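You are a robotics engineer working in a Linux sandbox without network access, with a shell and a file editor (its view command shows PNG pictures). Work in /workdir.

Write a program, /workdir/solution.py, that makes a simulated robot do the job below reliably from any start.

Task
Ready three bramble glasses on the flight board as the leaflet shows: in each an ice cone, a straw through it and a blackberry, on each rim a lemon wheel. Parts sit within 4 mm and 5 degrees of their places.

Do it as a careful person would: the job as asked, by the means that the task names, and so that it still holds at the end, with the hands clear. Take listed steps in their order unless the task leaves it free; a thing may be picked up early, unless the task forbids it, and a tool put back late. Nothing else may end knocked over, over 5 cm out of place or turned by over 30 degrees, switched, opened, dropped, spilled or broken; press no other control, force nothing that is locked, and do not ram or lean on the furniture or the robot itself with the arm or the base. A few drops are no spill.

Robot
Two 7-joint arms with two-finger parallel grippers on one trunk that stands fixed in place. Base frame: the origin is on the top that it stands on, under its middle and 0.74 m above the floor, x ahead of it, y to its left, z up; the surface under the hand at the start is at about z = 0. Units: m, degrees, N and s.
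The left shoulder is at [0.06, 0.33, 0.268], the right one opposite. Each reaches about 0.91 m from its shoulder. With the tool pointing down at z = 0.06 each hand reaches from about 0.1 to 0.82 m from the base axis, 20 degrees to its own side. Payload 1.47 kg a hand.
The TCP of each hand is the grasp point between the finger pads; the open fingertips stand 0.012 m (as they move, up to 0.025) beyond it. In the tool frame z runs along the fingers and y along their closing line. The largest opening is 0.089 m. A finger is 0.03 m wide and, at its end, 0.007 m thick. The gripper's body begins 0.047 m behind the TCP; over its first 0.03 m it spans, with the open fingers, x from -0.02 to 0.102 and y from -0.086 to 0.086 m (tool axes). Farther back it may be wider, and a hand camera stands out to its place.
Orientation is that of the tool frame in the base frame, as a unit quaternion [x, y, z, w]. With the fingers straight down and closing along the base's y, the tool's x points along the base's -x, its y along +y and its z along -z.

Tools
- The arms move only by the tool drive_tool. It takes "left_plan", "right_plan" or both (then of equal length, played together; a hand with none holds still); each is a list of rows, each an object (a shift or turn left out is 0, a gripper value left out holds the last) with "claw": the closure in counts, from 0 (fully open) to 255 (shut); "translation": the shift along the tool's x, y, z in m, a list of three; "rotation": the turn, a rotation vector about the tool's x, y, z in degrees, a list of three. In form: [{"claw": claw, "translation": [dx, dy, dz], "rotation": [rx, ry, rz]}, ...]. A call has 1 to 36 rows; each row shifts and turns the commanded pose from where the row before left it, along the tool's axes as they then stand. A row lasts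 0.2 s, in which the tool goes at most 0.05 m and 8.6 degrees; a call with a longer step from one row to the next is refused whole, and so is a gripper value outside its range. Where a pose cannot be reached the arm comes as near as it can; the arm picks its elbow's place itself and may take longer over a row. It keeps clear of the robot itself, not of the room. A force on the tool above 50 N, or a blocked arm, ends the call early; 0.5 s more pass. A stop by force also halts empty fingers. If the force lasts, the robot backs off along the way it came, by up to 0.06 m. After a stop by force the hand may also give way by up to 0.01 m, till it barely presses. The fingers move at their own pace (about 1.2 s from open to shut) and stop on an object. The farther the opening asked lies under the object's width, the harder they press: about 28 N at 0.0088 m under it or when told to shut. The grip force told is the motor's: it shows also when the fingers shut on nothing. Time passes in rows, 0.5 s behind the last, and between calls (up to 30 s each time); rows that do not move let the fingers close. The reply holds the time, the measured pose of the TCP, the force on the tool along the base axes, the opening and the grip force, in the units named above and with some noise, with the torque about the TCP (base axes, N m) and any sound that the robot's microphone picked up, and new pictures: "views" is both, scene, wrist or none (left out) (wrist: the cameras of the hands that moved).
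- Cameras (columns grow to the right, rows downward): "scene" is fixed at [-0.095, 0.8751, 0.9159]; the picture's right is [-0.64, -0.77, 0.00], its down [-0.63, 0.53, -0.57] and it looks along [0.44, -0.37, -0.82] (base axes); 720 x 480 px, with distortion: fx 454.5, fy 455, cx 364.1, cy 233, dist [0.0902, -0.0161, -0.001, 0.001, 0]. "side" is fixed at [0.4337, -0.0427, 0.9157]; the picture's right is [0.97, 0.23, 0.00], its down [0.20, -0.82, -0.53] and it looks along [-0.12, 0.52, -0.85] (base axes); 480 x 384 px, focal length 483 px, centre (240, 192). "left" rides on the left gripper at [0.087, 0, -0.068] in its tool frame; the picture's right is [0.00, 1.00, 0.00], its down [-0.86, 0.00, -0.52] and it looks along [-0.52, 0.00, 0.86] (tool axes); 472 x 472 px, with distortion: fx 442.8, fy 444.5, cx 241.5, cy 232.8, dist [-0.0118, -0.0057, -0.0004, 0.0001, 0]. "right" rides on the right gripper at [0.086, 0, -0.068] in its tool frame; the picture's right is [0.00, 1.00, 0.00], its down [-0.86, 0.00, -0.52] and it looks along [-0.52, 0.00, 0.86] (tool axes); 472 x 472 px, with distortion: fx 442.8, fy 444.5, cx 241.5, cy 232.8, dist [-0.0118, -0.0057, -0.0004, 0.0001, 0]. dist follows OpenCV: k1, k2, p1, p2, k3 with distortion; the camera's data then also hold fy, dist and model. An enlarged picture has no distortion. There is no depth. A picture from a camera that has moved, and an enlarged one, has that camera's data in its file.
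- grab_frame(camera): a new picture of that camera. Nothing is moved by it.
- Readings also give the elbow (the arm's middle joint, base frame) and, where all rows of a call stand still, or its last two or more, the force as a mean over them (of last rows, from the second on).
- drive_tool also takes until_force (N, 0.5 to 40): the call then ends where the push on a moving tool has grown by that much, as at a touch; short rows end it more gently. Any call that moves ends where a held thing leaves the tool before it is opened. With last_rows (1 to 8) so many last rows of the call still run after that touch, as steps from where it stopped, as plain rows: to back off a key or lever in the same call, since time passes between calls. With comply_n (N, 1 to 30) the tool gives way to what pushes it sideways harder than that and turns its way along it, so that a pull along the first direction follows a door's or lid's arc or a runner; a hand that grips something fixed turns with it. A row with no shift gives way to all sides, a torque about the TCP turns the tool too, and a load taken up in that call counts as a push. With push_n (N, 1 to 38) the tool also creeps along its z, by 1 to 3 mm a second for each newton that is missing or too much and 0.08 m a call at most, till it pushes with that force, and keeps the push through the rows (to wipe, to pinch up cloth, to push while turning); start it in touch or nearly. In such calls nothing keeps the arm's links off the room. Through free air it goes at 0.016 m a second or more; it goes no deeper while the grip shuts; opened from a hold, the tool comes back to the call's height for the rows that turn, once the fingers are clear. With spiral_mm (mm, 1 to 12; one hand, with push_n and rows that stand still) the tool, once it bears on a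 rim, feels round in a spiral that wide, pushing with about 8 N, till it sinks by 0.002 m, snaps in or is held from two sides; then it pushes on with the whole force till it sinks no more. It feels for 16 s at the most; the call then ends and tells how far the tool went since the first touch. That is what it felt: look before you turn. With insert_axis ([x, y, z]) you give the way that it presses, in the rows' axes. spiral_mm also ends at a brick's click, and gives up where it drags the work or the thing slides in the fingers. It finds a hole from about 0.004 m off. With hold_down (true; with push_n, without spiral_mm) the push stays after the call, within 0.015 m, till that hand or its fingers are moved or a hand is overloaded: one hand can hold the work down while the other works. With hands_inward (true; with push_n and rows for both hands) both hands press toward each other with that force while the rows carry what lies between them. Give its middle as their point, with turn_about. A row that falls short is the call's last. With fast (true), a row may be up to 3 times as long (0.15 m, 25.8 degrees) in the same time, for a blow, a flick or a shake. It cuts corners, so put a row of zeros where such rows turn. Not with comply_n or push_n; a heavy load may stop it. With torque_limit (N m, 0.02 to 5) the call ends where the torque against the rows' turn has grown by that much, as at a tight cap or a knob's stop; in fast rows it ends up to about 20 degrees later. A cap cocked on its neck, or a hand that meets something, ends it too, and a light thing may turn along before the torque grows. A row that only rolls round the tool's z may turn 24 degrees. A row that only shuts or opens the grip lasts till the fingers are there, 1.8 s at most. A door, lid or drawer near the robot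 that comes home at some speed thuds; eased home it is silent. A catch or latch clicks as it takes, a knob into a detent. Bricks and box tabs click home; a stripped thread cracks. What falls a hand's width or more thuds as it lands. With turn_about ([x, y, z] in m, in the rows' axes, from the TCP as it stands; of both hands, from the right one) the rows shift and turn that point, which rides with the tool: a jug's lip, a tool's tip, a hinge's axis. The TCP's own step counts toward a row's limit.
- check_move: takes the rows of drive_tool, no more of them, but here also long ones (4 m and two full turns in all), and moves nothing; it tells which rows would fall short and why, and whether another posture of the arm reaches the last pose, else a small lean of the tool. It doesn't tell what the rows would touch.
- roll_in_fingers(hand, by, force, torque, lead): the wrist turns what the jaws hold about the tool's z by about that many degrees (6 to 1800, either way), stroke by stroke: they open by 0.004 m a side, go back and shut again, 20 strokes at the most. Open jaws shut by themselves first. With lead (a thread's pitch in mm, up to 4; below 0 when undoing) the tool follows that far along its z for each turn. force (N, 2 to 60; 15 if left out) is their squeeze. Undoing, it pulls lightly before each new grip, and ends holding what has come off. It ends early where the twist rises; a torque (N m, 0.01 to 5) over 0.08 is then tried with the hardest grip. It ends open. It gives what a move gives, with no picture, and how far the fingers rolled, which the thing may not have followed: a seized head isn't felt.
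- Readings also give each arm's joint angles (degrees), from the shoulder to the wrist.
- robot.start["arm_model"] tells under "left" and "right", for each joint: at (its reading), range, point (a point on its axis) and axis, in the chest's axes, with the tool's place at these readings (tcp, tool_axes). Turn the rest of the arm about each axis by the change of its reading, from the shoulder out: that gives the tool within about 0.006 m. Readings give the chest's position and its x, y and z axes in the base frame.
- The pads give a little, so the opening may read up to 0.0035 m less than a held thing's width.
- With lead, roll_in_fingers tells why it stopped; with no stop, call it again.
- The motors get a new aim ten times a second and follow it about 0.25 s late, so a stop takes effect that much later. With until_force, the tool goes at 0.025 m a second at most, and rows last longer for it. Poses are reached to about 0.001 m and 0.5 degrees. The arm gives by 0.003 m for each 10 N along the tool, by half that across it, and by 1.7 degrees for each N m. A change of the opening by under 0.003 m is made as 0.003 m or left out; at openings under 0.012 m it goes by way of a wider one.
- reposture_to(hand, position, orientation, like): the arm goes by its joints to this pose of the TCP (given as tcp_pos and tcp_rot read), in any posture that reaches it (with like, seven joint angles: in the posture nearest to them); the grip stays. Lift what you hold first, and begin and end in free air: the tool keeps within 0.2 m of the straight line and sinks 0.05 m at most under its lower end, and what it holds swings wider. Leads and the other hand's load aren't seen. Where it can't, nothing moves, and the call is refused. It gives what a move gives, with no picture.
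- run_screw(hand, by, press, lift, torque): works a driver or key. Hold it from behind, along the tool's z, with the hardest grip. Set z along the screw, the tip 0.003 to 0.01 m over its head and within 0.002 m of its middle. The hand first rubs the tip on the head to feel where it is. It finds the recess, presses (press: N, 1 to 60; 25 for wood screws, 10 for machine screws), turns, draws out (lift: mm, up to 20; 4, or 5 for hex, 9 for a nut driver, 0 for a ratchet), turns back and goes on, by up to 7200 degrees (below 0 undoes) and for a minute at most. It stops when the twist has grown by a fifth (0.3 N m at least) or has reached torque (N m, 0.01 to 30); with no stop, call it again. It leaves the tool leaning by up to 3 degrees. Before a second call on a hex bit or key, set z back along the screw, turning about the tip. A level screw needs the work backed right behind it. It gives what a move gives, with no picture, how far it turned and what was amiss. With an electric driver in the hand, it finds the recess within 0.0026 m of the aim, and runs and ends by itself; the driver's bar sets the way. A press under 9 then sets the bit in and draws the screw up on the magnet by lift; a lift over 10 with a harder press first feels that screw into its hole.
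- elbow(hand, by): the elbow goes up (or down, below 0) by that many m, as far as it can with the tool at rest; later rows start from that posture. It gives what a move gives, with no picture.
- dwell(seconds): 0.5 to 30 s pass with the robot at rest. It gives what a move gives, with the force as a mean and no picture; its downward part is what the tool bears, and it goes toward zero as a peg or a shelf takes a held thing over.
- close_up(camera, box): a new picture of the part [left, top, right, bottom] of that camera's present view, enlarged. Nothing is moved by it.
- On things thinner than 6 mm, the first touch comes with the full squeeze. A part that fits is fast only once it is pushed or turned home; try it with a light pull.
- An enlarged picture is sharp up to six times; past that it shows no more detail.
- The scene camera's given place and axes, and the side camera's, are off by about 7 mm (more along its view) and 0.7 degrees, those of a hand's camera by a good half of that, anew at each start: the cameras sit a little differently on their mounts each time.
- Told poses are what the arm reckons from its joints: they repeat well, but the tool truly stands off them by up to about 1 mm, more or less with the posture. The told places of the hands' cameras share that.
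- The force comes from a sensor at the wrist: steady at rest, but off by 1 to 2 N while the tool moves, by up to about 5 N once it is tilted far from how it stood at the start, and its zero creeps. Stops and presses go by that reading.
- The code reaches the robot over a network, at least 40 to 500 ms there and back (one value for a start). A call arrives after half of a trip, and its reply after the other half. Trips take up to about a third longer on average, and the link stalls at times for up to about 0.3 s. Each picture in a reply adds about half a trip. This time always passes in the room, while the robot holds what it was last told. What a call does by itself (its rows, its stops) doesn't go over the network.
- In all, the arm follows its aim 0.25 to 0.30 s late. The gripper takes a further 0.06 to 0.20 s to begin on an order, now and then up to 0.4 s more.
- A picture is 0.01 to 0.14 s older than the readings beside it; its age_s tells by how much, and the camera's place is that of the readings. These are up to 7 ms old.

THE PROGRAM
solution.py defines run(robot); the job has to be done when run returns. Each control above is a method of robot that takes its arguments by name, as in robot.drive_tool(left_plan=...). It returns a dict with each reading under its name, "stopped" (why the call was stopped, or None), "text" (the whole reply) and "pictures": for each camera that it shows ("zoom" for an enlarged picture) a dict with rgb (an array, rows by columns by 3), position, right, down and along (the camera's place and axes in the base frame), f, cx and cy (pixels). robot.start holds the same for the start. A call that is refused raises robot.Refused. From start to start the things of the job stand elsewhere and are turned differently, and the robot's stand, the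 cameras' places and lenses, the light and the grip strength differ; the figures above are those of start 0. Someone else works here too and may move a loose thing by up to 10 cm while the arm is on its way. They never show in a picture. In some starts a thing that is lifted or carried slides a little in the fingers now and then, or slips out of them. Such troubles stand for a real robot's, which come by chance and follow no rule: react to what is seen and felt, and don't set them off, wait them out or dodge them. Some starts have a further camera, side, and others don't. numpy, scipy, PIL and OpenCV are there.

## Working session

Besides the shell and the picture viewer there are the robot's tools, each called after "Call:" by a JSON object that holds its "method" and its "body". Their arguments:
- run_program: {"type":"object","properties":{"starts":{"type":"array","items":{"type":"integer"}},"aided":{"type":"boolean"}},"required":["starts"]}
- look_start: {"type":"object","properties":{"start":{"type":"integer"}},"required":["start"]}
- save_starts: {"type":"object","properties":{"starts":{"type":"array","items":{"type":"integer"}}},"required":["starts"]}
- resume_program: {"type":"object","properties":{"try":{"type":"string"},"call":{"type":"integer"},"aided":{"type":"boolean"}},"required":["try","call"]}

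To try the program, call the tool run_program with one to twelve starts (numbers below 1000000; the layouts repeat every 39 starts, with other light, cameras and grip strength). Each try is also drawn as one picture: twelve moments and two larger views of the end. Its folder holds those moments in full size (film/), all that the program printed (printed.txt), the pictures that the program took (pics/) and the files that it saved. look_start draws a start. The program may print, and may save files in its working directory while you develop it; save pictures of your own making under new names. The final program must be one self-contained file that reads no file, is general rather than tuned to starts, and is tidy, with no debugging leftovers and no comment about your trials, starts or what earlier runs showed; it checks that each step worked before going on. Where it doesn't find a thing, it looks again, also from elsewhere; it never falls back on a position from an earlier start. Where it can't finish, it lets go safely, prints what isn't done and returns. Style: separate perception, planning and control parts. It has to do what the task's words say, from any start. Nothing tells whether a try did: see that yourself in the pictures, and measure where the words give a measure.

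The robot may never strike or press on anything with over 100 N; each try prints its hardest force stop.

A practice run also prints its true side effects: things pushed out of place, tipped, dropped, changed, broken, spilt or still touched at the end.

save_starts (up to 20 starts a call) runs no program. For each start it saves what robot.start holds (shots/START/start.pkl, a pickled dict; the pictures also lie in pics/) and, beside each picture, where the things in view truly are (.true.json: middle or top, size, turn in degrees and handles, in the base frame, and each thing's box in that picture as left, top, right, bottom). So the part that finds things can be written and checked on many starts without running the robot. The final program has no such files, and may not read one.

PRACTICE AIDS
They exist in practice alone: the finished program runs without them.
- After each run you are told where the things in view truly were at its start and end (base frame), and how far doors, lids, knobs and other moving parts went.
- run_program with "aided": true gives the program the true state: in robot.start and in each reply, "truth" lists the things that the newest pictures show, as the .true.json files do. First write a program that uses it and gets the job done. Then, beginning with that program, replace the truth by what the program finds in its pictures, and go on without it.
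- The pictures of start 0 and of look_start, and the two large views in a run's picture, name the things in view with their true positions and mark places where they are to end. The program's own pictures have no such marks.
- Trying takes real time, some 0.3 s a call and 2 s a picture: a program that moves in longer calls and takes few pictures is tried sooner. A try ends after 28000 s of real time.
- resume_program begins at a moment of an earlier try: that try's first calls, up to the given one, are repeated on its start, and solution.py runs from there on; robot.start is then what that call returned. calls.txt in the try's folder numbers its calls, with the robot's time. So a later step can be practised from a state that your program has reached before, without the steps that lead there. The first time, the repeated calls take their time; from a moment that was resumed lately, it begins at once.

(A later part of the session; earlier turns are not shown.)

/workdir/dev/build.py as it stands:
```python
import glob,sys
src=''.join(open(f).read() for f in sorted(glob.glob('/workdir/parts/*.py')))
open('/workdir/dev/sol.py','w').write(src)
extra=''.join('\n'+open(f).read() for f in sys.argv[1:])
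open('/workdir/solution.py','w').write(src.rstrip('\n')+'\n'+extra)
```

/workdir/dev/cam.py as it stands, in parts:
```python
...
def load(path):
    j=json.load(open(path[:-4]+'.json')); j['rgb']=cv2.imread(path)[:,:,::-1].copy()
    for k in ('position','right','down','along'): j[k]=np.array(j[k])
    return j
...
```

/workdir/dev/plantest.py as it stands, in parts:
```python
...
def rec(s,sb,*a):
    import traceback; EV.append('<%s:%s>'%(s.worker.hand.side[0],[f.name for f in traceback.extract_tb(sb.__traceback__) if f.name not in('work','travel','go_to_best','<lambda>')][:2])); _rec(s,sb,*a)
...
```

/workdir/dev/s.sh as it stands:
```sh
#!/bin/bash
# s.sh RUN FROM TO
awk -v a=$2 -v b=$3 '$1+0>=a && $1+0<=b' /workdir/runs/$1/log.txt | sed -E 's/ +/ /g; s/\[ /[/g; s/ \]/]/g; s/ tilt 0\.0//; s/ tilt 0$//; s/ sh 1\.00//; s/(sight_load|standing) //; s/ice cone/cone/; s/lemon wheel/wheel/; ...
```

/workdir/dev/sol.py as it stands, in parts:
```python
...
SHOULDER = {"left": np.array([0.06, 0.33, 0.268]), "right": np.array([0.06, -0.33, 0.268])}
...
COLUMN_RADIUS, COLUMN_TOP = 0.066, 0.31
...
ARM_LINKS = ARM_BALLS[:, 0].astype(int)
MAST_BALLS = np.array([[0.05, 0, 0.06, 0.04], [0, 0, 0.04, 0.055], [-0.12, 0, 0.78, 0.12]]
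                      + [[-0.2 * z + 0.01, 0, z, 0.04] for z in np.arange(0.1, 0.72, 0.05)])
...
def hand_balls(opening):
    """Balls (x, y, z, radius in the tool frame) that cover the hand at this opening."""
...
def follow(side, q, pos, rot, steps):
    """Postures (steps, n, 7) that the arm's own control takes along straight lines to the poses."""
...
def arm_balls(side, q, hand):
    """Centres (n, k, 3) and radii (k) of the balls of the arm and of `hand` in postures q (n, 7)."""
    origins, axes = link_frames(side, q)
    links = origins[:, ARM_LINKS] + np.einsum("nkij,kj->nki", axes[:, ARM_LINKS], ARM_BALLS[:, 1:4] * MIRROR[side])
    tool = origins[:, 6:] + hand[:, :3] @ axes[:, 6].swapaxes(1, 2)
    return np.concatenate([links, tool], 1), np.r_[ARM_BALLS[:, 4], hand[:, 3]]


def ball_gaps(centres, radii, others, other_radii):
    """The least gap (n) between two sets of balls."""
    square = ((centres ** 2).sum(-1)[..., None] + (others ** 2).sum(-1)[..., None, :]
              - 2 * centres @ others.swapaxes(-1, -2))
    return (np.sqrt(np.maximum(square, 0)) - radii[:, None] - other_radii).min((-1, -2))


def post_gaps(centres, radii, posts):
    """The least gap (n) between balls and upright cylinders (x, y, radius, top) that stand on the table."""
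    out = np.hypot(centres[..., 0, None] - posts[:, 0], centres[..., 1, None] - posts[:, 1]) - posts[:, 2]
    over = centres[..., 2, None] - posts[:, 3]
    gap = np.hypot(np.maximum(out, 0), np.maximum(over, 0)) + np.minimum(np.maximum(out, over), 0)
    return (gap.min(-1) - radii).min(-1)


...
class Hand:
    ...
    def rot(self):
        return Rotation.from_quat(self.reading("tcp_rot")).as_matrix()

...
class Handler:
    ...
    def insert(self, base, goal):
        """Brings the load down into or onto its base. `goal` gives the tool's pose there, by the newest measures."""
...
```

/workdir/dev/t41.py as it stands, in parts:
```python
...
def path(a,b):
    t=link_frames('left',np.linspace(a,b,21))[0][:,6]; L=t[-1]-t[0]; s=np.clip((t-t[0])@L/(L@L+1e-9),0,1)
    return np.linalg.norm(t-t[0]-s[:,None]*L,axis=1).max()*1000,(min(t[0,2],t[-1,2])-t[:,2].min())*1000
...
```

```bash
cd /workdir && dev/s.sh 080_start110 660 712 | cut -c1-200 | head -50; python3 - <<'E'
import sys,pickle,numpy as np
sys.path.insert(0,'/workdir/dev')
from sol import *
np.set_printoptions(precision=1,suppress=True,linewidth=200)
R=pickle.load(open('runs/080_start110/rec.pkl','rb'))
for r in R:
    if 695<r['n']<712 or 745<r['n']<770 or 850<r['n']<864:
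        q=r['q']; c,rad=arm_balls(r['side'],q[None],hand_balls(r['opening']))
        print(r['n'],r['tag'],np.degrees(q),r['tool'][0]*1000)
        col=post_gaps(c[0][:,None],rad[:,None],np.array([[0.06,0.33,COLUMN_RADIUS,COLUMN_TOP]]))
        print('  col',col[:18]*1000)
        m=np.array([ (np.linalg.norm(MAST_BALLS[:,:3]-p,axis=1)-MAST_BALLS[:,3]).min() for p in c[0]])-rad
        print('  mast',m[:18]*1000)
        print('  z',(c[0][:18,2]-rad[:18])*1000)
print(c[0][:18]*1000)
E
```

```text
 660 park right [139. -619.9 368.2]
 663 travel cost 3.7 approach
 667 v134 approach wheel q 0.53 moved [2.4 0.5 0.] ERR [0.8 0.4 0.] tilt 0 yaw -0
 671 v135 approach wheel q 0.54 moved [0. -0.1 0.] ERR [0.8 0.3 0.] tilt 0 yaw -0
 675 feel False [-0.2 0.7 0.2] [-0.5 0. 0.2] lean 0
 676 closed 7.2 mm 1.2 N lean 0
 682 v136 take gripped wheel q 0.52 sh 0.51 moved [-0.5 0.8 -0.] ERR [0.3 0.1 -0.] tilt 0 yaw -0
 684 v137 held wheel q 0.47 sh 0.51 moved [-0. 0.1 0.4] tilt 0.2 ERR [0.2 0.9 0.2] tilt 0 yaw -0
 689 v138 held wheel q 0.33 sh 0.53 UNC moved [0.3 0.2 -0.2] tilt 0.1 ERR [1.4 0.1 0.3] tilt 0 yaw 0
 689 v138 insert glass q 0.63 sh 0.78 moved [1.8 -0.6 0.] ERR [0.2 -0.6 0.]
 693 v139 held wheel q 0.13 sh 0.23 UNC moved [0.6 0.3 -0.5] tilt 0.1 ERR [1.1 -0.4 0.1] tilt 0 yaw 0
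 698 v139 insert glass q 0.61 sh 0.94 moved [-0.8 1.1 0.] ERR [-0.6 0.4 0.]
 702 !! drive_tool stopped in row 2 (left hand): the arm was blocked (forearm on something outside); the commanded pose is now the
 702 feel True [1.3 1.2 34.7] [-0.3 -0.1 0.3] lean 0
 704 v140 held wheel q 0.33 sh 0.51 UNC moved [0.1 0. -0.5] tilt 0.2 ERR [1. 0. 0.3] tilt 0 yaw -0
 709 v140 insert glass q 0.66 sh 0.79 moved [0.4 -0.7 0.] ERR [-0.2 -0.3 0.]
 710 !! drive_tool stopped in row 3 (left hand): the arm was blocked (forearm on something outside); the commanded pose is now the
 710 SETBACK in move Setback the left hand was stopped: stopped in row 3 (left hand): the arm was blocked (forearm on something ou
 710 SETBACK in insert Setback the left hand was stopped: stopped in row 3 (left hand): the arm was blocked (forearm on something 
 710 SETBACK in put Setback the left hand was stopped: stopped in row 3 (left hand): the arm was blocked (forearm on something out
 710 SETBACK in bring Setback the left hand was stopped: stopped in row 3 (left hand): the arm was blocked (forearm on something o
 711 OFFPOSTURE [-5.2 -60.4 37.4 162.9 32.9 74.7 -27.9] got [-2.8 -1.8 2.1 -0.3 2.1 1.7 -2.2]
 712 OFFPOSTURE [-22.8 -39.2 49.4 152.4 33.3 60.6 -10.7] got [-2.9 -1.7 2.4 -0.4 2.3 1.4 -2.2]
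704 insert/put/bring [ 15.3 -77.4  27.2 166.6  26.6  89.8 -39.9] [163.8 194.5 195.8]
  col [-44.3   3.   40.1  96.8 165.8 178.4 158.4 148.7 138.3 116.  100.9  98.   98.8  98.4  95.4  99.2 141.6 108.6]
  mast [186.5 203.8 283.4 305.8 303.7 364.5 326.8 286.7 227.9 209.5 195.8 221.2 250.1 256.5 259.7 198.  227.9 223.2]
  z [221.7 237.  252.9 264.  317.  359.6 392.4 420.6 398.7 400.2 400.7 407.3 408.8 408.4 404.9 401.1 418.5 375.5]
746 insert/put/bring [ -2.4 -88.6  36.9 164.8  37.4 100.6 -55.1] [162.8 192.5 194.8]
  col [-43.8   5.2  44.  101.9 172.7 181.5 160.3 148.5 140.7 116.4  98.9  87.2  82.2  89.   93.9 104.8 140.8 108.1]
  mast [175.5 169.4 238.3 248.1 232.5 292.  253.9 210.8 155.5 141.6 135.  167.  204.3 219.9 232.4 176.  223.3 219.1]
  z [214.  215.7 221.9 221.4 255.1 310.3 347.9 379.9 349.  359.4 368.8 381.9 391.5 399.  403.4 399.1 417.3 374.3]
750 insert/put/bring [  1.3 -90.3  42.1 169.8  42.3  97.7 -53.7] [162.9 192.4 162.3]
  col [-43.8   5.3  44.  102.  174.2 182.2 156.1 138.8 130.4 102.1  79.9  63.   53.6  58.5  61.6  75.9 115.3  87.1]
  mast [176.9 176.3 248.9 262.1 249.5 303.2 261.3 216.5 164.2 148.9 140.3 170.8 206.6 220.6 231.7 174.1 218.1 213.3]
  z [212.8 212.4 217.2 214.8 242.7 303.7 337.4 365.  328.6 336.7 343.9 355.4 363.1 368.5 371.  366.7 384.9 341.9]
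756 insert/put/bring [ 12.  -79.2  29.2 166.7  28.7  90.9 -42.3] [165.1 195.6 194. ]
  col [-44.2   3.6  41.2  98.1 166.7 178.7 158.1 147.6 137.3 114.4  98.5  93.9  94.8  95.4  93.3  98.  139.9 107.2]
  mast [183.9 197.2 275.3 296.1 291.3 352.1 313.9 273.3 215.  197.8 185.8 212.7 242.8 251.  256.1 195.1 228.5 224. ]
  z [220.5 233.6 248.  257.2 307.1 352.4 385.8 414.3 390.4 393.1 394.8 402.2 404.8 405.4 403.  399.  417.  374. ]
760 insert/put/bring [ 14.9 -80.1  33.8 171.4  33.3  87.4 -42.6] [162.3 192.5 162.6]
  col [-44.1   3.8  41.6  98.7 167.3 178.8 153.8 138.2 126.4  99.6  79.4  70.6  68.6  66.7  62.3  69.9 115.9  87.7]
  mast [186.1 203.4 283.  306.4 303.1 358.5 317.  272.9 219.  200.9 186.2 210.8 239.8 247.  251.1 189.3 219.6 214.5]
  z [219.9 231.9 245.5 253.8 299.9 350.8 379.9 403.7 374.3 374.2 373.  378.5 378.6 376.7 371.7 367.8 385.6 342.6]
766 insert/put/bring [ 15.1 -78.2  27.4 166.9  26.9  90.  -40.5] [163.2 195.6 194.7]
  col [-44.3   3.2  40.6  97.4 166.2 178.5 158.  147.8 137.3 114.7  99.3  96.   97.   96.9  94.1  97.8 140.  107. ]
  mast [186.3 203.5 283.1 305.7 304.  364.8 326.9 286.5 227.9 209.4 195.7 221.  249.6 256.  259.2 197.5 227.4 222.8]
  z [221.2 235.5 250.7 261.  313.  356.  389.1 417.6 395.5 397.4 398.3 405.2 407.  406.9 403.8 400.  417.8 374.8]
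855 insert/put/bring [ -2.1 -88.9  37.  165.   37.4 100.5 -55. ] [163.  193.1 193.8]
  col [-43.8   5.3  44.  102.  172.9 181.7 160.1 148.1 140.3 115.8  98.   86.3  81.2  88.   93.  103.8 139.8 107.2]
  mast [175.6 169.9 239.2 249.3 234.1 293.6 255.2 212.1 156.8 142.6 135.6 167.4 204.4 219.7 231.9 175.4 222.2 218.2]
  z [213.8 215.1 221.1 220.2 253.5 308.9 346.5 378.5 347.5 358.  367.4 380.7 390.4 398.  402.5 398.1 416.6 373.6]
859 insert/put/bring [  0.8 -90.7  42.  170.   42.8  97.9 -54.4] [163.6 192.3 161.8]
  col [-43.8   5.3  44.  102.  174.4 182.4 156.1 138.4 130.  101.6  79.1  61.9  52.3  57.4  60.5  74.9 114.1  86.1]
  mast [176.6 175.3 247.7 260.5 247.6 301.7 259.8 215.4 162.9 148.  139.9 170.9 207.  221.4 232.8 175.5 220.1 215. ]
  z [212.5 211.7 216.  213.3 240.7 301.6 335.5 363.4 327.1 335.4 342.8 354.2 361.7 367.4 370.  366.3 384.6 341.6]
[[  19.1  264.6  267.5]
 [ -50.8  269.5  266.7]
 [-100.   332.2  266. ]
 [-160.   333.1  265.3]
 [-233.9  291.5  296.7]
 [-233.8  352.5  351.6]
 [-196.3  323.7  383.5]
 [-158.9  290.4  411.4]
 [-150.6  235.1  374.1]
 [-106.5  229.3  380.4]
 [ -62.3  223.4  386.8]
 [ -27.1  244.   391.2]
 [  16.1  268.5  396.7]
 [  56.   268.3  402.4]
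 [  95.3  263.1  408. ]
 [  87.4  203.6  408.3]
 [ 162.6  193.7  428.6]
 [ 162.8  193.5  383.6]]
```

View /workdir/runs/080_start110/film.png

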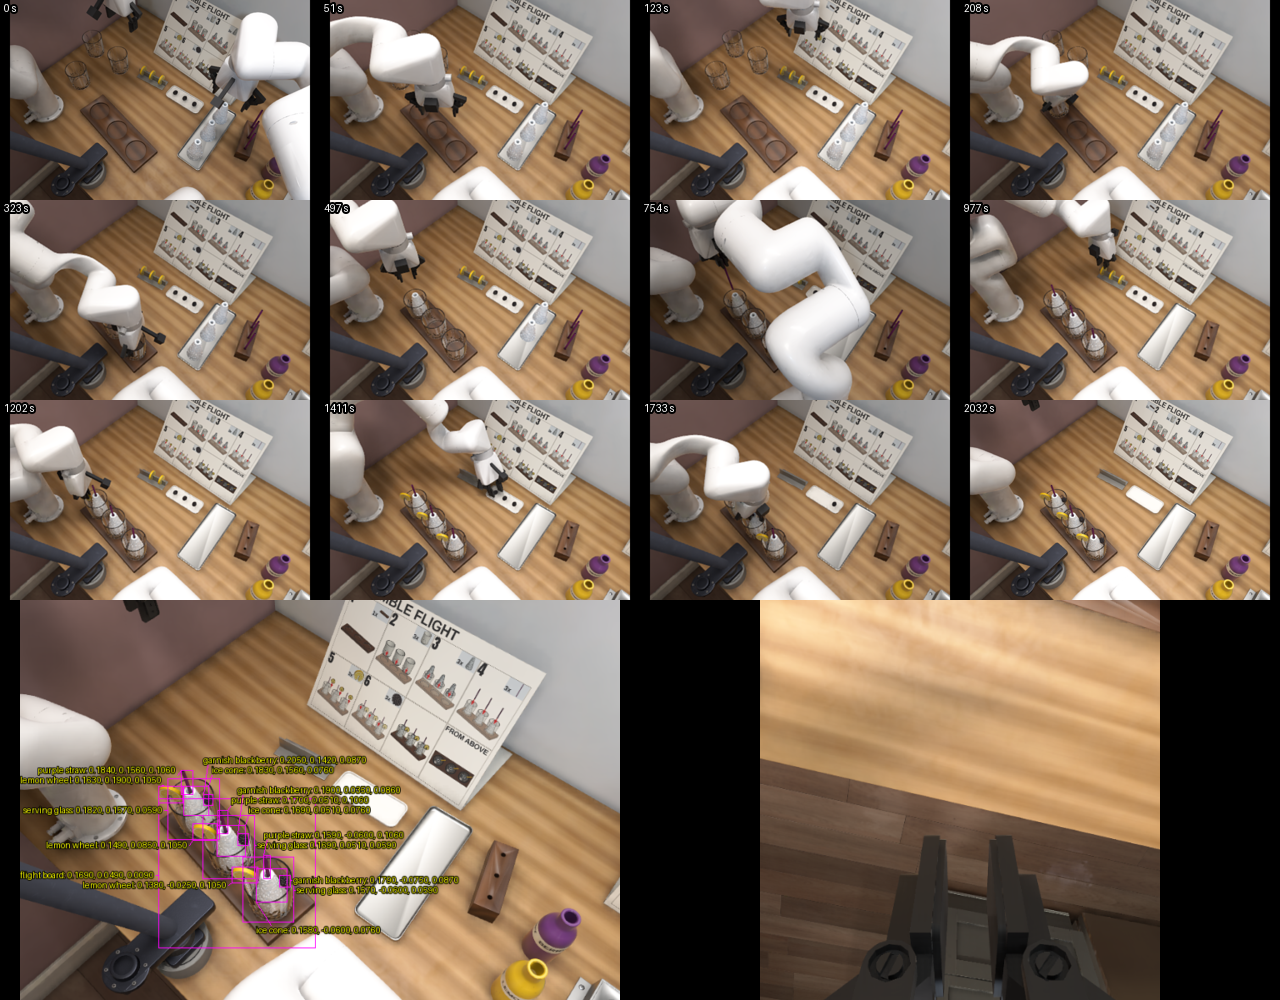

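```bash
cd /workdir && grep -h "room" runs/080_start110/log.txt; grep -l "was blocked" runs/*/log.txt | tr '\n' ' '; echo; grep -h "was blocked" runs/0[5-8]*/log.txt | grep '!!' | sed 's/.*blocked (\([^)]*\)).*/\1/' | sort | uniq -c; python3 - <<'E'
import sys,pickle,numpy as np,glob
sys.path.insert(0,'/workdir/dev')
from sol import *
np.set_printoptions(precision=0,suppress=True,linewidth=200)
R=pickle.load(open('runs/080_start110/rec.pkl','rb'))
for r in R:
    if 685<r['n']<712 or 745<r['n']<770 or 805<r['n']<820 or 850<r['n']<864:
        q=r['q']; c,rad=arm_balls(r['side'],q[None],hand_balls(r['opening']))
        print(r['n'],np.degrees(q),r['tool'][0]*1000,'elbow',c[0][4]*1000,c[0][5]*1000,c[0][6]*1000)
# most backward elbows in all runs
rows=[]
for f in sorted(glob.glob('runs/0[6-8]*/rec.pkl')):
    try: R=pickle.load(open(f,'rb'))
    except Exception: continue
    if not R: continue
    best=None
    for side in ('left','right'):
        Q=np.array([r['q'] for r in R if r['side']==side])
        if not len(Q): continue
        c,rad=arm_balls(side,Q,hand_balls(0.05)); x=c[:,:18,0]-rad[:18]; k=np.unravel_index(x.argmin(),x.shape)
        rows.append((round(x.min()*1000),f[5:-8],side,c[k]*1000))
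for r in sorted(rows,key=lambda r:r[0])[:25]: print(r)
E
```

```text
  68 room 0.50 0.72 -0.41 mount [ 0.6  1.1 -0.7 -4.6 -3.2 -1.7]
runs/050_start34/log.txt runs/052_start34/log.txt runs/055_start34/log.txt runs/057_start73/log.txt runs/059_start73/log.txt runs/080_start110/log.txt 
      1  261    !! reposture_to stopped (left hand): the arm was blocked; the commanded pose is now the measured one [] [ 69.3 104.4 424. ]
      1 1458    !! reposture_to stopped (left hand): the arm was blocked; the commanded pose is now the measured one [] [205.4  12.7 371.8]
      1 2189    !! reposture_to stopped (left hand): the arm was blocked; the commanded pose is now the measured one [] [ 70.8  77.9 422.2]
      1 2290    !! reposture_to stopped (left hand): the arm was blocked; the commanded pose is now the measured one [] [105.3 181.8 286.2]
      8 forearm on something outside
     17 upper arm on something outside
689 [ -3. -89.  37. 165.  37. 101. -55.] [162. 193. 194.] elbow [-230.  277.  311.] [-232.  342.  360.] [-196.  317.  396.]
693 [ -0. -90.  42. 169.  42.  98. -55.] [164. 193. 164.] elbow [-233.  286.  300.] [-233.  347.  355.] [-195.  318.  387.]
704 [ 15. -77.  27. 167.  27.  90. -40.] [164. 194. 196.] elbow [-216.  371.  373.] [-188.  439.  410.] [-152.  408.  440.]
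746 [ -2. -89.  37. 165.  37. 101. -55.] [163. 192. 195.] elbow [-230.  278.  311.] [-232.  344.  360.] [-195.  318.  396.]
750 [  1. -90.  42. 170.  42.  98. -54.] [163. 192. 162.] elbow [-234.  294.  299.] [-233.  355.  354.] [-196.  326.  385.]
756 [ 12. -79.  29. 167.  29.  91. -42.] [165. 196. 194.] elbow [-221.  355.  363.] [-199.  423.  402.] [-162.  393.  434.]
760 [ 15. -80.  34. 171.  33.  87. -43.] [162. 192. 163.] elbow [-222.  366.  356.] [-197.  430.  401.] [-160.  396.  428.]
766 [ 15. -78.  27. 167.  27.  90. -40.] [163. 196. 195.] elbow [-217.  371.  369.] [-191.  439.  406.] [-154.  408.  437.]
807 [ -2. -89.  37. 165.  37. 101. -55.] [163. 193. 194.] elbow [-230.  278.  311.] [-232.  343.  360.] [-195.  318.  396.]
811 [  1. -90.  42. 170.  42.  98. -54.] [164. 193. 163.] elbow [-234.  293.  301.] [-232.  354.  356.] [-195.  325.  387.]
817 [ 15. -77.  27. 167.  26.  89. -40.] [165. 195. 195.] elbow [-215.  371.  374.] [-188.  440.  410.] [-151.  409.  441.]
855 [ -2. -89.  37. 165.  37. 101. -55.] [163. 193. 194.] elbow [-231.  280.  310.] [-232.  345.  359.] [-196.  319.  395.]
859 [  1. -91.  42. 170.  43.  98. -54.] [164. 192. 162.] elbow [-234.  292.  297.] [-234.  352.  352.] [-196.  324.  383.]Traceback (most recent call last):
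  File "<stdin>", line 18, in <module>
TypeError: tuple indices must be integers or slices, not str
```

```bash
cd /workdir && cat > dev/t55.py <<'E'
import sys,pickle,numpy as np,glob
sys.path.insert(0,'/workdir/dev')
from sol import *
np.set_printoptions(precision=0,suppress=True,linewidth=200)
def comps(side,q,opening):
    hand=hand_balls(opening); centres,radii=arm_balls(side,q,hand); link=np.r_[ARM_LINKS,np.full(len(hand),6)]
    pick=lambda m:(centres[:,m],radii[m])
    col=lambda c,r:post_gaps(c,r,np.array([[*s[:2],COLUMN_RADIUS,COLUMN_TOP] for s in SHOULDER.values()]))
    return 1000*np.array([col(*pick((link>=3)&(link<6)))+0.004,col(*pick(link==6))-0.014,ball_gaps(*pick(link>=2),MAST_BALLS[:,:3],MAST_BALLS[:,3])-0.01,
      ball_gaps(*pick((link==4)|(link==5)),*pick(link<=2))+0.002,ball_gaps(*pick(link==6),*pick(link<=2))-0.037,ball_gaps(*pick(link==6),*pick(link==3))]).T
if __name__=='__main__':
    R=pickle.load(open('runs/080_start110/rec.pkl','rb'))
    for r in R:
        if r['n'] in (693,750,760,811,859):
            q=r['q']; pos,rot=r['tool']
            P=follow(r['side'],q[None],(pos-[0,0,.036])[None],rot[None],4)[:,0]
            print(r['n'])
            for p in np.vstack([q[None],P]): print('  ',np.degrees(p),comps(r['side'],p[None],r['opening'])[0])
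    rows=[]
    for f in sorted(glob.glob('runs/0[6-8]*/rec.pkl')):
        try: R=pickle.load(open(f,'rb'))
        except Exception: continue
        if not R or not isinstance(R[0],dict): continue
        for r in R:
            if 'side' in r: rows.append((np.degrees(r['q'][3]),f[5:-8],r['n'],r['side'],r['tag'],np.degrees(r['q']),comps(r['side'],r['q'][None],r['opening'])[0]))
    rows.sort(key=lambda r:-r[0]); print(len(rows),[sum(r[0]>a for r in rows) for a in (150,160,165,170,175)])
    for r in rows[:30]: print(*r[1:])
E
python3 dev/t55.py
```

```text
693
   [ -0. -90.  42. 169.  42.  98. -55.] [ 59.  30. 126.  41.  16. 152.]
   [  1. -90.  44. 171.  44.  97. -54.] [ 51.  30. 127.  35.  17. 153.]
   [  2. -91.  46. 172.  46.  97. -54.] [ 44.  30. 129.  28.  18. 154.]
   [  3. -91.  48. 173.  48.  96. -54.] [ 36.  29. 130.  21.  21. 155.]
   [  4. -91.  50. 174.  50.  95. -53.] [ 28.  29. 131.  13.  24. 156.]
750
   [  1. -90.  42. 170.  42.  98. -54.] [ 58.  28. 130.  40.  15. 152.]
   [  2. -91.  44. 171.  44.  97. -53.] [ 50.  28. 132.  34.  17. 153.]
   [  3. -91.  46. 172.  46.  96. -53.] [ 42.  28. 134.  27.  19. 154.]
   [  4. -91.  48. 174.  48.  95. -53.] [ 34.  28. 134.  19.  21. 155.]
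   [  5. -91.  50. 175.  50.  94. -52.] [ 26.  28. 135.  12.  24. 157.]
760
   [ 15. -80.  34. 171.  33.  87. -43.] [ 66.  29. 163.  48.  32. 166.]
   [ 16. -80.  35. 173.  35.  86. -42.] [ 57.  29. 161.  43.  34. 167.]
   [ 16. -80.  36. 174.  36.  85. -42.] [ 48.  28. 160.  37.  36. 169.]
   [ 17. -80.  38. 175.  38.  84. -42.] [ 40.  28. 155.  32.  38. 170.]
   [ 18. -79.  40. 177.  39.  82. -42.] [ 31.  28. 150.  26.  41. 172.]
811
   [  1. -90.  42. 170.  42.  98. -54.] [ 59.  29. 130.  41.  16. 152.]
   [  2. -90.  44. 171.  44.  97. -54.] [ 51.  29. 132.  35.  18. 153.]
   [  3. -91.  45. 172.  46.  96. -54.] [ 43.  29. 133.  28.  20. 154.]
   [  4. -91.  47. 173.  47.  95. -54.] [ 35.  29. 134.  20.  22. 156.]
   [  5. -91.  49. 175.  49.  94. -53.] [ 27.  29. 135.  13.  25. 157.]
859
   [  1. -91.  42. 170.  43.  98. -54.] [ 56.  28. 130.  39.  15. 152.]
   [  2. -91.  44. 171.  44.  97. -54.] [ 48.  28. 132.  33.  17. 153.]
   [  3. -91.  46. 173.  46.  96. -54.] [ 41.  28. 133.  26.  19. 154.]
   [  4. -91.  48. 174.  48.  96. -53.] [ 33.  28. 133.  18.  21. 155.]
   [  5. -92.  50. 175.  50.  95. -53.] [ 25.  29. 134.  11.  24. 156.]
14174 [np.int64(3919), np.int64(1232), np.int64(462), np.int64(87), np.int64(4)]
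061_start61 799 left shift_cone/let_berry_down/check [ 26. -90.  35. 176.  35.  92. -41.] [ 47.   7. 145.  33.  17. 160.]
079_start100 964 left shift_cone/let_berry_down/check [ 24. -89.  37. 176.  36.  93. -42.] [ 48.  10. 143.  33.  17. 160.]
079_start100 943 left shift_cone/let_berry_down/check [ 21. -92.  38. 176.  39.  95. -45.] [ 44.  10. 143.  30.  13. 157.]
079_start100 924 left shift_cone/let_berry_down/check [ 22. -90.  38. 175.  38.  94. -43.] [ 47.  11. 142.  32.  16. 159.]
061_start74 804 left shift_cone/let_berry_down/check [-12. -81.  42. 175.  26.  83.  84.] [ 53.  14. 106.  34.  40. 168.]
068_start29 88 left take/bring/work [-24. -53.  41. 174.  34.  71. -17.] [ 32.  32. 103.  32.  55. 185.]
074_start83 125 left take/bring/work [ 18. -52.  42. 174.  33.  70. -22.] [ 33.  34. 116.  32.  59. 185.]
079_start113 859 left shift_cone/let_berry_down/check [-12. -81.  42. 174.  27.  83.  84.] [ 55.  15. 105.  35.  39. 167.]
079_start113 887 left shift_cone/let_berry_down/check [-12. -80.  42. 174.  27.  83.  84.] [ 54.  15. 104.  34.  40. 168.]
075_start86 87 left take/bring/work [-31. -46.  41. 174.  38.  50. -41.] [ 26.  81.  93.  32. 101. 194.]
061_start43 841 left look_at/look_twice/examine [-52. -91. -16. 174. -14.  92. -24.] [ 44.   2.  18.  95.  56. 163.]
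074_start82 950 left insert/put/bring [ -38.  -65.  -21.  174.  -20.   71. -141.] [ 60.   9.  92.  97.  58. 182.]
074_start81 863 left insert/put/bring [-39. -74.  34. 174.  33.  79. 116.] [ 50.  18.  35.  43.  53. 172.]
079_start112 983 left insert/put/bring [ 12. -83.  39. 174.  39.  88.  80.] [ 50.  32. 164.  35.  31. 162.]
074_start81 96 left insert/put/bring [-35. -59.  42. 173.  39.  64. 105.] [ 34.  60.  57.  32.  77. 184.]
061_start61 787 left shift_cone/let_berry_down/check [ 19. -91.  35. 173.  35.  96. -46.] [ 52.   8. 144.  41.  11. 155.]
061_start73 603 left shift_cone/true_cone/check [146. -92. -44. 173. -44.  97. 109.] [ 62.  26.  65. 106.  99. 151.]
061_start73 620 left shift_cone/true_cone/check [148. -95. -45. 173. -46. 100. -66.] [ 61.  24.  64. 106.  98. 148.]
074_start85 279 left take/bring/work [-44. -65.  45. 173.  37.  84. -23.] [ 40.  23.  20.  31.  31. 173.]
061_start43 1084 left insert/put/bring [ -29.  -67.  -29.  173.  -28.   74. -133.] [ 63.  12. 137. 102.  67. 179.]
079_start100 907 left shift_cone/let_berry_down/check [ 20. -90.  36. 173.  36.  96. -45.] [ 54.  11. 139.  41.  11. 155.]
061_start43 986 left shift_cone/let_berry_down/check [-59. -61. -11. 173. -20.  80. 142.] [ 66.  24.  29. 100.  90. 175.]
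061_start74 790 left shift_cone/let_berry_down/check [-14. -82.  40. 173.  25.  86.  83.] [ 65.  10. 100.  42.  34. 164.]
061_start43 1026 left shift_cone/let_berry_down/check [-60. -60. -11. 172. -20.  79. 141.] [ 66.  25.  29. 100.  91. 175.]
079_start104 1042 left shift_cone/let_berry_down/check [  6. -91.  45. 172.  45.  96. -48.] [ 42.  26. 141.  28.  15. 155.]
079_start104 1063 left shift_cone/let_berry_down/check [  6. -91.  45. 172.  45.  96. -48.] [ 43.  26. 141.  29.  15. 155.]
079_start104 1095 left shift_cone/let_berry_down/check [  6. -91.  45. 172.  45.  96. -48.] [ 43.  26. 141.  29.  15. 154.]
074_start82 847 left shift_cone/let_berry_down/check [-110.  -75.   42.  172.   25.   83.   97.] [ 62.  23. 118.  41.  41. 168.]
079_start113 299 left insert/put/bring [ 21. -56.  -0. 172. -10.  76. 145.] [ 66.  26. 259.  97.  87. 179.]
074_start82 868 left shift_cone/let_berry_down/check [-110.  -74.   41.  172.   25.   82.   97.] [ 62.  24. 119.  42.  43. 168.]
```

```bash
cd /workdir && cat > dev/t56.py <<'E'
import sys,pickle,numpy as np,glob
sys.path.insert(0,'/workdir/dev')
from t55 import *
rows=[]
for f in sorted(glob.glob('runs/0[5-9]*/rec.pkl')):
    try: R=pickle.load(open(f,'rb'))
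    except Exception: continue
    if not R or not isinstance(R[0],dict) or 'side' not in R[0]: continue
    for a,b in zip(R,R[1:]):
        if a['side']!=b['side']: continue
        pa,ra=a['tool']; pb,rb=b['tool']
        if np.linalg.norm((pa-pb)[:2])<0.008 and np.abs(ra-rb).max()<0.05 and b['n']-a['n']<40 and a['tag'].split('/')[0] in('approach','insert','take','shift_cone') and b['tag'].split('/')[0] in('approach','insert','take','shift_cone'):
            p=follow(a['side'],a['q'][None],pb[None],rb[None],6)[-1]
            rows.append((np.degrees(np.abs(p[0]-b['q']).max()),f[5:-8],a['n'],a['side'],b['tag'].split('/')[0],np.degrees(p[0]),np.degrees(b['q']-p[0]),comps(a['side'],p,b['opening'])[0]))
print(len(rows))
rows.sort(key=lambda r:-r[0])
for r in rows[:22]: print(*r[1:])
print()
for k in (0,3):
    rows.sort(key=lambda r:r[-1][k])
    for r in rows[:10]: print(*r[1:])
    print()
E
python3 dev/t56.py; cat dev/plantest.py | head -50
```

```text
5066
080_start110 693 left insert [ -3. -88.  36. 165.  37. 101. -55.] [ 19.  11.  -9.   2. -10. -11.  15.] [ 85.  28. 124.  63.  12. 148.]
080_start110 811 left insert [ -3. -88.  36. 165.  37. 100. -55.] [ 18.  10.  -9.   2. -10. -11.  15.] [ 84.  28. 127.  62.  13. 149.]
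068_start25 654 left take [-72.  -0.  81. 148.  -0.  32.   6.] [-16.  -6.  17.  -0.  10.   1.  -8.] [161. 233. 258.  92. 187. 201.]
074_start83 119 left take [  5. -65.  56. 173.  46.  81. -33.] [ 13.  12. -15.   2. -13. -11.  12.] [ 28.  34. 117.  14.  45. 174.]
080_start110 750 left insert [ -3. -88.  36. 165.  37. 100. -55.] [15.  9. -7.  2. -8. -9. 12.] [ 83.  27. 127.  62.  13. 149.]
080_start103 262 left approach [  45.   -4.    8.  123.    1.   61. -100.] [ 12.  -0. -11.   0.  -1.  -0.   1.] [209. 223. 217. 147. 281. 186.]
075_start86 81 left take [-39. -52.  51. 173.  47.  56. -48.] [  9.   6. -10.   1. -10.  -6.   7.] [ 22.  81.  52.  18.  92. 191.]
061_start73 568 left insert [162. -63. -27. 144. -26. 112.  -2.] [-9.  4.  4.  1.  3. -4. -7.] [164.  55.  34. 151. 119. 128.]
061_start43 364 left approach [-12. -23.  26. 140.  11.  61.  38.] [ 9.  1. -9.  0. -4. -1.  3.] [201. 224. 193. 146. 203. 189.]
068_start29 82 left take [-31. -59.  50. 174.  40.  77. -23.] [ 8.  6. -9.  1. -7. -5.  6.] [ 29.  32.  66.  23.  48. 180.]
057_start73 451 left insert [157. -61. -26. 144. -24. 110.  -5.] [-8.  3.  4.  1.  2. -3. -6.] [165.  56.  32. 150. 118. 131.]
074_start80 170 left take [ -59.  -52.   56.  171.   50.   58. -110.] [ 7.  6. -8.  1. -8. -6.  6.] [ 30.  69.  31.  17.  89. 188.]
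079_start112 484 left insert [161. -65. -27. 145. -26. 112.  -2.] [-8.  3.  3.  1.  2. -3. -6.] [161.  52.  37. 151. 116. 127.]
080_start98 394 left approach [ 41.  10.   2. 107.  -0.  63.  74.] [-6.  0.  7. -0. -1.  0.  1.] [199. 352. 234. 147. 317. 185.]
061_start73 371 left insert [161. -70. -47. 166. -43.  95.   4.] [-7.  6.  5.  1.  4. -5. -5.] [ 96.  50.  36. 123. 124. 157.]
079_start112 283 left insert [160. -70. -46. 166. -42.  95.   4.] [-7.  5.  5.  1.  4. -5. -5.] [ 94.  50.  36. 122. 123. 158.]
069_start33 510 right insert [ 47.   9.  11.  95.  -2.  76. -47.] [ 6. -0. -6.  0.  1. -0. -1.] [198. 195. 207. 147. 303. 177.]
050_start34 202 left take [ 45.  13.  27. 122.  34.  46.  76.] [ 6. -0. -6. -0.  2.  1. -1.] [157.  67. 124. 142. 311. 193.]
079_start112 848 left insert [159. -80. -47. 163. -38. 104.  32.] [-6.  6.  4.  1.  3. -5. -6.] [ 91.  32.  20. 128.  97. 146.]
079_start116 718 left approach [ 43.  12.  -5. 132. -17.  45. 133.] [ 6.  0. -6.  0.  2. -0. -1.] [198. 278. 236. 149. 312. 195.]
073_start3 206 left take [ 43. -27. -61. 135. -27.  62. -32.] [-6.  4.  5.  1.  5. -2. -4.] [188. 242. 302. 151. 299. 189.]
074_start84 502 left approach [-30. -25.  29. 140.  13.  62.  23.] [ 6.  1. -5.  0. -3. -0.  3.] [199. 219. 171. 145. 188. 191.]

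075_start86 81 left take [-39. -52.  51. 173.  47.  56. -48.] [  9.   6. -10.   1. -10.  -6.   7.] [ 22.  81.  52.  18.  92. 191.]
074_start83 119 left take [  5. -65.  56. 173.  46.  81. -33.] [ 13.  12. -15.   2. -13. -11.  12.] [ 28.  34. 117.  14.  45. 174.]
068_start29 82 left take [-31. -59.  50. 174.  40.  77. -23.] [ 8.  6. -9.  1. -7. -5.  6.] [ 29.  32.  66.  23.  48. 180.]
074_start80 170 left take [ -59.  -52.   56.  171.   50.   58. -110.] [ 7.  6. -8.  1. -8. -6.  6.] [ 30.  69.  31.  17.  89. 188.]
068_start30 181 left take [-40. -48.  51. 171.  45.  53. -36.] [ 1.  1. -1.  0. -1. -1.  1.] [ 32.  91.  62.  25.  98. 194.]
069_start30 153 left take [-42. -49.  53. 171.  47.  55.  20.] [ 0.  1. -0. -0. -1. -0.  0.] [ 32.  88.  55.  23.  98. 195.]
074_start81 92 left insert [-41. -63.  48. 173.  45.  68. 100.] [ 6.  5. -6.  1. -6. -4.  5.] [ 33.  60.  31.  25.  71. 181.]
054_start9 391 left approach [-22. -70.  43. 173.  42.  74.  73.] [ 2.  1. -1.  0. -1. -1.  1.] [ 36.  31.  89.  30.  48. 176.]
080_start109 84 left take [-32. -55.  52. 171.  42.  75. -19.] [ 4.  3. -4.  1. -4. -3.  3.] [ 37.  46.  66.  27.  53. 182.]
055_start0 233 left take [-30. -56.  47. 171.  44.  62. 112.] [ 0.  0. -0.  0. -0. -0.  0.] [ 38.  59.  74.  31.  85. 186.]

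074_start83 119 left take [  5. -65.  56. 173.  46.  81. -33.] [ 13.  12. -15.   2. -13. -11.  12.] [ 28.  34. 117.  14.  45. 174.]
074_start80 170 left take [ -59.  -52.   56.  171.   50.   58. -110.] [ 7.  6. -8.  1. -8. -6.  6.] [ 30.  69.  31.  17.  89. 188.]
075_start86 81 left take [-39. -52.  51. 173.  47.  56. -48.] [  9.   6. -10.   1. -10.  -6.   7.] [ 22.  81.  52.  18.  92. 191.]
075_start93 122 left take [ 21. -65.  67. 167.  48.  77. 116.] [-0. -0.  0. -0.  0.  0. -0.] [ 48.  32.  75.  19.  60. 174.]
069_start30 153 left take [-42. -49.  53. 171.  47.  55.  20.] [ 0.  1. -0. -0. -1. -0.  0.] [ 32.  88.  55.  23.  98. 195.]
068_start29 82 left take [-31. -59.  50. 174.  40.  77. -23.] [ 8.  6. -9.  1. -7. -5.  6.] [ 29.  32.  66.  23.  48. 180.]
074_start81 92 left insert [-41. -63.  48. 173.  45.  68. 100.] [ 6.  5. -6.  1. -6. -4.  5.] [ 33.  60.  31.  25.  71. 181.]
068_start30 181 left take [-40. -48.  51. 171.  45.  53. -36.] [ 1.  1. -1.  0. -1. -1.  1.] [ 32.  91.  62.  25.  98. 194.]
079_start94 528 right take [  34.  -57.   54.  169.   49.   64. -133.] [ 0. -0.  0.  0. -0.  0.  0.] [ 40.  85.  33.  25.  85. 187.]
057_start61 798 left insert [ 23. -83.  60. 166.  53.  77.  28.] [-0. -0.  0. -0.  0. -0. -0.] [ 53. 103.  77.  26.  74. 179.]

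import sys,time,os; os.chdir('/workdir'); sys.path.insert(0,'dev')
import sol; from sol import *; from lay import truth; import pickle
NAMES={'serving glass':GLASS,'ice cone':CONE,'purple straw':STRAW,'lemon wheel':WHEEL,'garnish blackberry':BERRY}
rng=np.random.default_rng(int(os.environ.get('SEED',0)))
def room_of(T,r):
    cy=np.mean([t['centre'][1] for t in T['ice cone']]); r.wall_y=cy+.71
    fx=max(max(t['centre'][0] for t in T['lemon wheel']),max(t['centre'][0] for t in T['garnish blackberry']))+.05
    r.back_x=fx+.17; r.free_x[:]=r.back_x; r.free_x[(r.YS>cy+.04)&(r.YS<cy+.48)]=fx; r.free_x[r.YS<cy-.2]=fx
    X,Y=np.meshgrid(r.XS,r.YS,indexing='ij'); ok=(X<np.interp(Y,r.YS,r.free_x))&(Y<r.wall_y)
    for n,rad in (('ice cone',.05),('purple straw',.035),('lemon wheel',.04),('garnish blackberry',.04),('serving glass',.04)):
        for t in T[n]: ok&=np.hypot(X-t['centre'][0],Y-t['centre'][1])>rad
    b=T['flight board'][0]; a=np.radians(b['yaw']); u,v=X-b['centre'][0],Y-b['centre'][1]
    ok&=(np.abs(u*np.cos(a)+v*np.sin(a))>.165)|(np.abs(v*np.cos(a)-u*np.sin(a))>.055); r.bare=.005*ndimage.distance_transform_edt(ok)
    r.clutter_y=min(t['centre'][1] for t in T['purple straw'])-.06
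class FH(Hand):
    def __init__(s,rig,side): s.side=side; s.camera=Camera(); s.q=np.radians(rig.reply[side+'_joint angles']); s.o=FULL_OPENING
    pos=property(lambda s:link_frames(s.side,s.q)[0][6]); rot=property(lambda s:link_frames(s.side,s.q)[1][6]); posture=property(lambda s:s.q); opening=property(lambda s:s.o)
    def reposture(s,q): s.q=q
    def can_reach(s,p): return True
    def move(s,pos,rot=None,speed=0):
        s.q=follow(s.side,s.q[None],pos[None],(s.rot if rot is None else rot)[None],4)[-1,0]
        if joint_margin(s.q)<0: EV.append('LIMIT')
    def settle_finely(s,p,r,d): s.move(p,r)
    def settle_to_pinch(s,p,r): s.move(p,r)
    def feel_toward(s,p,*a): s.move(p); return False
    def set_opening(s,o): s.o=o; return o
    def view(s): return V(s.pose)
class V:
    def __init__(s,t): s.tool=t
    def among(s,p): return s
FH.squeeze=property(lambda s:0); sol.Hand=FH
Handler.sight=lambda *a:True; Handler.learn_skew=lambda *a:None
def sl(s,v):
    s.held=Pose(s.held.pos+rng.normal(0,.0004,3),s.held.rot); s.load.pose=v.tool@s.held
Handler.sight_load=sl
def close(s,g): s.hand.o=np.mean(g.holds); return True
Handler.close=close
def lower(s,t): s.hand.move(t.pos,t.rot); EV.append('%s%d'%(s.hand.side[0],round(np.degrees(np.arcsin(-t.rot[2,0]))))); return True
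Handler.lower=lower
sol.fit_gripped=lambda p,v:Fit(p.pose,1,1,[]); sol.flat_of=lambda t,w,l:(EV.append('f30') if l>.3 else 0,rng.uniform(-.26,.26))[1]
def inspect(s,st,kinds):
    side=s.scene.yaw+kinds[-1].bearing; sides=(side-1.1,side+1.1) if kinds[-1].offset else (None,None)
    n=len(s.look_twice(at_height(st.seat,.11),.22,(.45,.3,.6),sides))
    if n<2: EV.append('VIEWS%d'%n)
    return []
Scout.inspect=inspect
def orient(s):
    n=len(s.look_round_board()); s.oriented=True
    if n<4: EV.append('orient%d'%n)
Scout.orient=orient
```

```bash
cd /workdir && dev/s.sh 080_start99 895 960 | grep -v OFFP | cut -c1-170 | head -30; sed -n '900,922p' runs/080_start99/calls.txt | cut -c1-200; python3 - <<'E'
import sys,pickle,numpy as np,glob
sys.path.insert(0,'/workdir/dev')
from t55 import *
R=pickle.load(open('runs/080_start99/rec.pkl','rb'))
for r in R:
    if 900<r['n']<1030 and 'insert' in r['tag']: print(r['n'],r['tag'],np.degrees(r['q']),r['tool'][0]*1000,comps(r['side'],r['q'][None],r['opening'])[0])
E
sed -n '50,200p' dev/plantest.py
```

```text
 904 closed 22.3 mm 0.7 N lean -15 t=1213
 910 v161 take gripped berry q 0.38 sh 0.80 moved [-0.2 -0.4 -0.] ERR [-0.1 0.1 -0.] tilt 0 yaw 0
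 912 v162 held berry q 0.66 sh 0.76 moved [0. -0. 0.1] tilt 0.1 ERR [-0.4 0.2 -0.1] tilt 0 yaw 0
 916 v163 held berry q 0.60 sh 0.78 moved [0.1 0.2 -0.1] tilt 14.8 ERR [-0.7 0.4 -0.2] tilt 15 yaw 0
 916 v163 insert glass q 0.68 sh 0.52 moved [-0.1 0. 0.] ERR [0.2 1. 0.]
 919 SETBACK in insert Setback the right hand does not reach its aim
 919 SETBACK in put Setback the right hand does not reach its aim
 919 SETBACK in bring Setback the right hand does not reach its aim
 923 v164 held berry q 0.68 sh 0.81 moved [0.2 -0. 0.] tilt 0.2 ERR [-0.2 0.6 0.] tilt 0 yaw 0
 927 feel False [0.1 0.3 1.2] [0.3 0. 1.3] lean -15
 929 SETDOWN [434.1 7.6 13.]
 929 eff right 3.4
 929 eff left 4.3
 932 travel cost 3.4 approach
 936 v165 approach berry q 0.68 moved [-0.2 0.8 0.] ERR [-0. 0.3 0.] tilt 0 yaw -1
 940 v166 approach berry q 0.54 moved [-0. -0.1 0.] ERR [-0.1 0.2 0.] tilt 0 yaw 3
 944 feel False [-0.3 0.5 -0.1] [0.6 0.1 0.8] lean -15
 954 closed 22.3 mm 0.6 N lean -15 t=1271
 960 v167 take gripped berry q 0.36 sh 0.79 moved [-0.6 -0. -0.] ERR [-0.7 0.2 -0.] tilt 0 yaw 2
900 1209.0 s dwell
901 1210.2 s dwell
902 1211.4 s dwell
903 1212.5 s dwell
904 1213.7 s dwell
905 1214.9 s dwell
906 1216.1 s dwell
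907 1217.3 s dwell
908 1218.5 s dwell
909 1219.7 s dwell
910 1219.8 s grab_frame
911 1221.8 s drive_tool
912 1222.0 s grab_frame
913 1224.2 s reposture_to
914 1225.6 s reposture_to
915 1225.8 s check_move
916 1226.0 s grab_frame
917 1227.3 s drive_tool
918 1228.2 s drive_tool
919 1229.1 s drive_tool
920 1230.5 s reposture_to
921 1232.4 s reposture_to
922 1232.6 s check_move
916 insert/put/bring [ 68.  14.   2. 106.  -1.  61. -84.] [244. 170. 194.] [149.  57. 165. 147. 320. 186.]
966 insert/put/bring [ 67.  14.   3. 106.  -1.  61. -84.] [244. 170. 194.] [151.  58. 167. 147. 320. 186.]
970 insert/put/bring [ 66.  16.   4. 110.  -1.  53. -84.] [243. 169. 146.] [140.  58. 163. 147. 328. 190.]
Scout.orient=orient
def survey(s):
    room_of(T,s.room); b=T['flight board'][0]; s.scene.set_board(Part(BOARD,standing(b['centre'],np.radians(b['yaw']))))
    s.scene.stock=[Part(k,standing(t['centre'],np.radians(t['yaw']))) for n,k in NAMES.items() for t in T[n]]; orient(s); s.scene.surveyed=s.scene.board.pose
Scout.survey=survey
Job.true_cone=lambda s,st:s.worker.handler.shift_cone(st,rng.uniform(0,6.3),.001)
def lbd(s,st):
    try: s.worker.handler.shift_cone(st,s.scene.yaw+BERRY.bearing+np.pi+CONE_FLAT,.001)
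    except NoWay: EV.append('TWOFLATS'); s.worker.handler.shift_cone(st,s.scene.yaw+BERRY.bearing+np.pi+2*CONE_FLAT,.002)
Job.let_berry_down=lbd; Scout.examine=lambda *a:True
Scout.take_stock=lambda *a,**k:None
_rec=Job.recover
def rec(s,sb,*a):
    import traceback; EV.append('<%s:%s>'%(s.worker.hand.side[0],[f.name for f in traceback.extract_tb(sb.__traceback__) if f.name not in('work','travel','go_to_best','<lambda>')][:2])); _rec(s,sb,*a)
Job.recover=rec
_next=Job.next_step; LAST=[None]
def nxt(s):
    r=_next(s)
    if r and r[0] is not LAST[0]: EV.append('|'); LAST[0]=r[0]
    return r
Job.next_step=nxt
_sd=Handler.set_down
def sd(s,sp): EV.append('SETDOWN'); _sd(s,sp)
Handler.set_down=sd
class R:
    Refused=KeyError
for s in map(int,sys.argv[1:] if __name__=='__main__' else []):
    T=truth(s); R.start=pickle.load(open(f'shots/{s}/start.pkl','rb')); EV=[]; t0=time.time()
    try: j=Job(R); j.run(); j.withdraw(); EV+=j.undone()
    except Exception as e: import traceback; EV.append('CRASH '+traceback.format_exc()[-300:])
    print(s,' '.join(EV).replace("'",''),'%ds'%(time.time()-t0),flush=True)
```

```bash
cd /workdir && cat > dev/t57.py <<'E'
import sys,pickle,numpy as np,glob
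np.set_printoptions(precision=0,suppress=True,linewidth=200)
for f in sorted(sum([glob.glob('/workdir/runs/%s*/rec.pkl'%a) for a in sys.argv[1:]],[])):
    R=pickle.load(open(f,'rb')); e=pickle.load(open(f.replace('rec','end'),'rb')); H={}; B=[]
    for r in R:
        for t in r['truth']:
            c=np.array(t['centre'])*1000
            if t['name']=='flight board':
                v=(tuple(c[:2].astype(int).tolist()),t['yaw'])
                if not B or B[-1][1]!=v: B.append((r['n'],v))
            if t['name']=='serving glass' and abs(c[2]-59)<1.5:
                k=round(((c/1000-e['board'][0])@[np.cos(e['board'][1]),np.sin(e['board'][1]),0])/.11); h=H.setdefault(k,[])
                v=tuple(np.round(c[:2]).astype(int).tolist())
                if not h or h[-1][1]!=v: h.append((r['n'],v))
    print(f[14:-8],'est',np.round(e['board'][0][:2]*1000,1).tolist(),round(np.degrees(e['board'][1]),2),B)
    for k in H: print('   ',k,' '.join('%d:%d,%d'%(n,*v) for n,v in H[k]))
E
python3 dev/t57.py 080
```

```text
080_start101 est [180.8, 541.1] 146.73 [(4, ((180, 541), 147.0))]
    0 107:180,541
    -1 147:272,480
    1 187:89,602 209:88,601 735:88,602
080_start102 est [289.4, 171.1] 75.44 [(4, ((289, 171), 75.0)), (211, ((289, 171), 76.0))]
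    1 104:317,277
    0 145:290,171 211:290,170
    -1 186:262,66 211:263,64
080_start103 est [304.8, 219.8] 95.87 [(4, ((306, 219), -84.0))]
    1 100:294,328 124:295,329
    0 165:306,219 203:308,219
    -1 245:319,111
080_start105 est [247.1, 543.5] 58.19 [(5, ((247, 543), -122.0))]
    -1 109:190,449
    0 149:247,542 176:248,543
    1 216:305,637
080_start106 est [217.3, 30.9] 123.81 [(5, ((218, 30), 124.0))]
    1 97:158,123 238:157,123 701:158,123
    0 155:218,30
    -1 198:279,-63 219:280,-62 238:279,-63 257:279,-62
080_start107 est [236.7, 16.4] 170.56 [(6, ((237, 17), -9.0))]
    1 100:129,34 121:128,34
    0 161:237,16
    -1 201:345,-3
080_start108 est [350.9, 38.2] 88.31 [(6, ((350, 37), -92.0)), (233, ((351, 37), -92.0))]
    1 104:353,146 125:354,147
    0 187:352,37 207:351,38 233:352,36 252:351,38
    -1 289:348,-73
080_start109 est [244.3, 23.3] 134.42 [(5, ((245, 23), 135.0))]
    1 107:169,102
    0 147:245,24
    -1 187:321,-55 211:322,-56
080_start110 est [169.1, 49.0] 83.64 [(4, ((169, 49), -96.0))]
    1 102:181,159 312:182,159 867:182,157
    0 143:169,51
    -1 185:156,-58 206:156,-60 231:157,-60
080_start97 est [170.6, 548.0] 149.71 [(4, ((170, 548), 150.0))]
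    0 97:170,546 122:170,547
    -1 164:265,491 189:265,493
    1 231:75,602 255:75,605 280:74,603
080_start98 est [286.9, 237.2] 115.03 [(5, ((287, 236), -65.0))]
    1 105:240,336 147:242,336
    0 189:288,237
    -1 230:334,137 715:335,137 1000:334,137
080_start99 est [276.5, 47.0] 92.58 [(5, ((277, 46), -87.0))]
    1 101:272,155
    0 142:276,44 162:278,46 191:277,47
    -1 232:283,-63
```

```bash
cd /workdir && python3 dev/build.py && (time python3 dev/plantest.py $(seq 0 2 38) > /tmp/pa0.txt 2>&1 &) ; time python3 dev/plantest.py $(seq 1 2 38) > /tmp/pa1.txt 2>&1; sleep 20; cat /tmp/pa0.txt /tmp/pa1.txt | sort -n | cut -c1-260
```

```text
Still running in the background as job /tmp/bash_jobs.1000/81ed60600818 (pid 3667).
```

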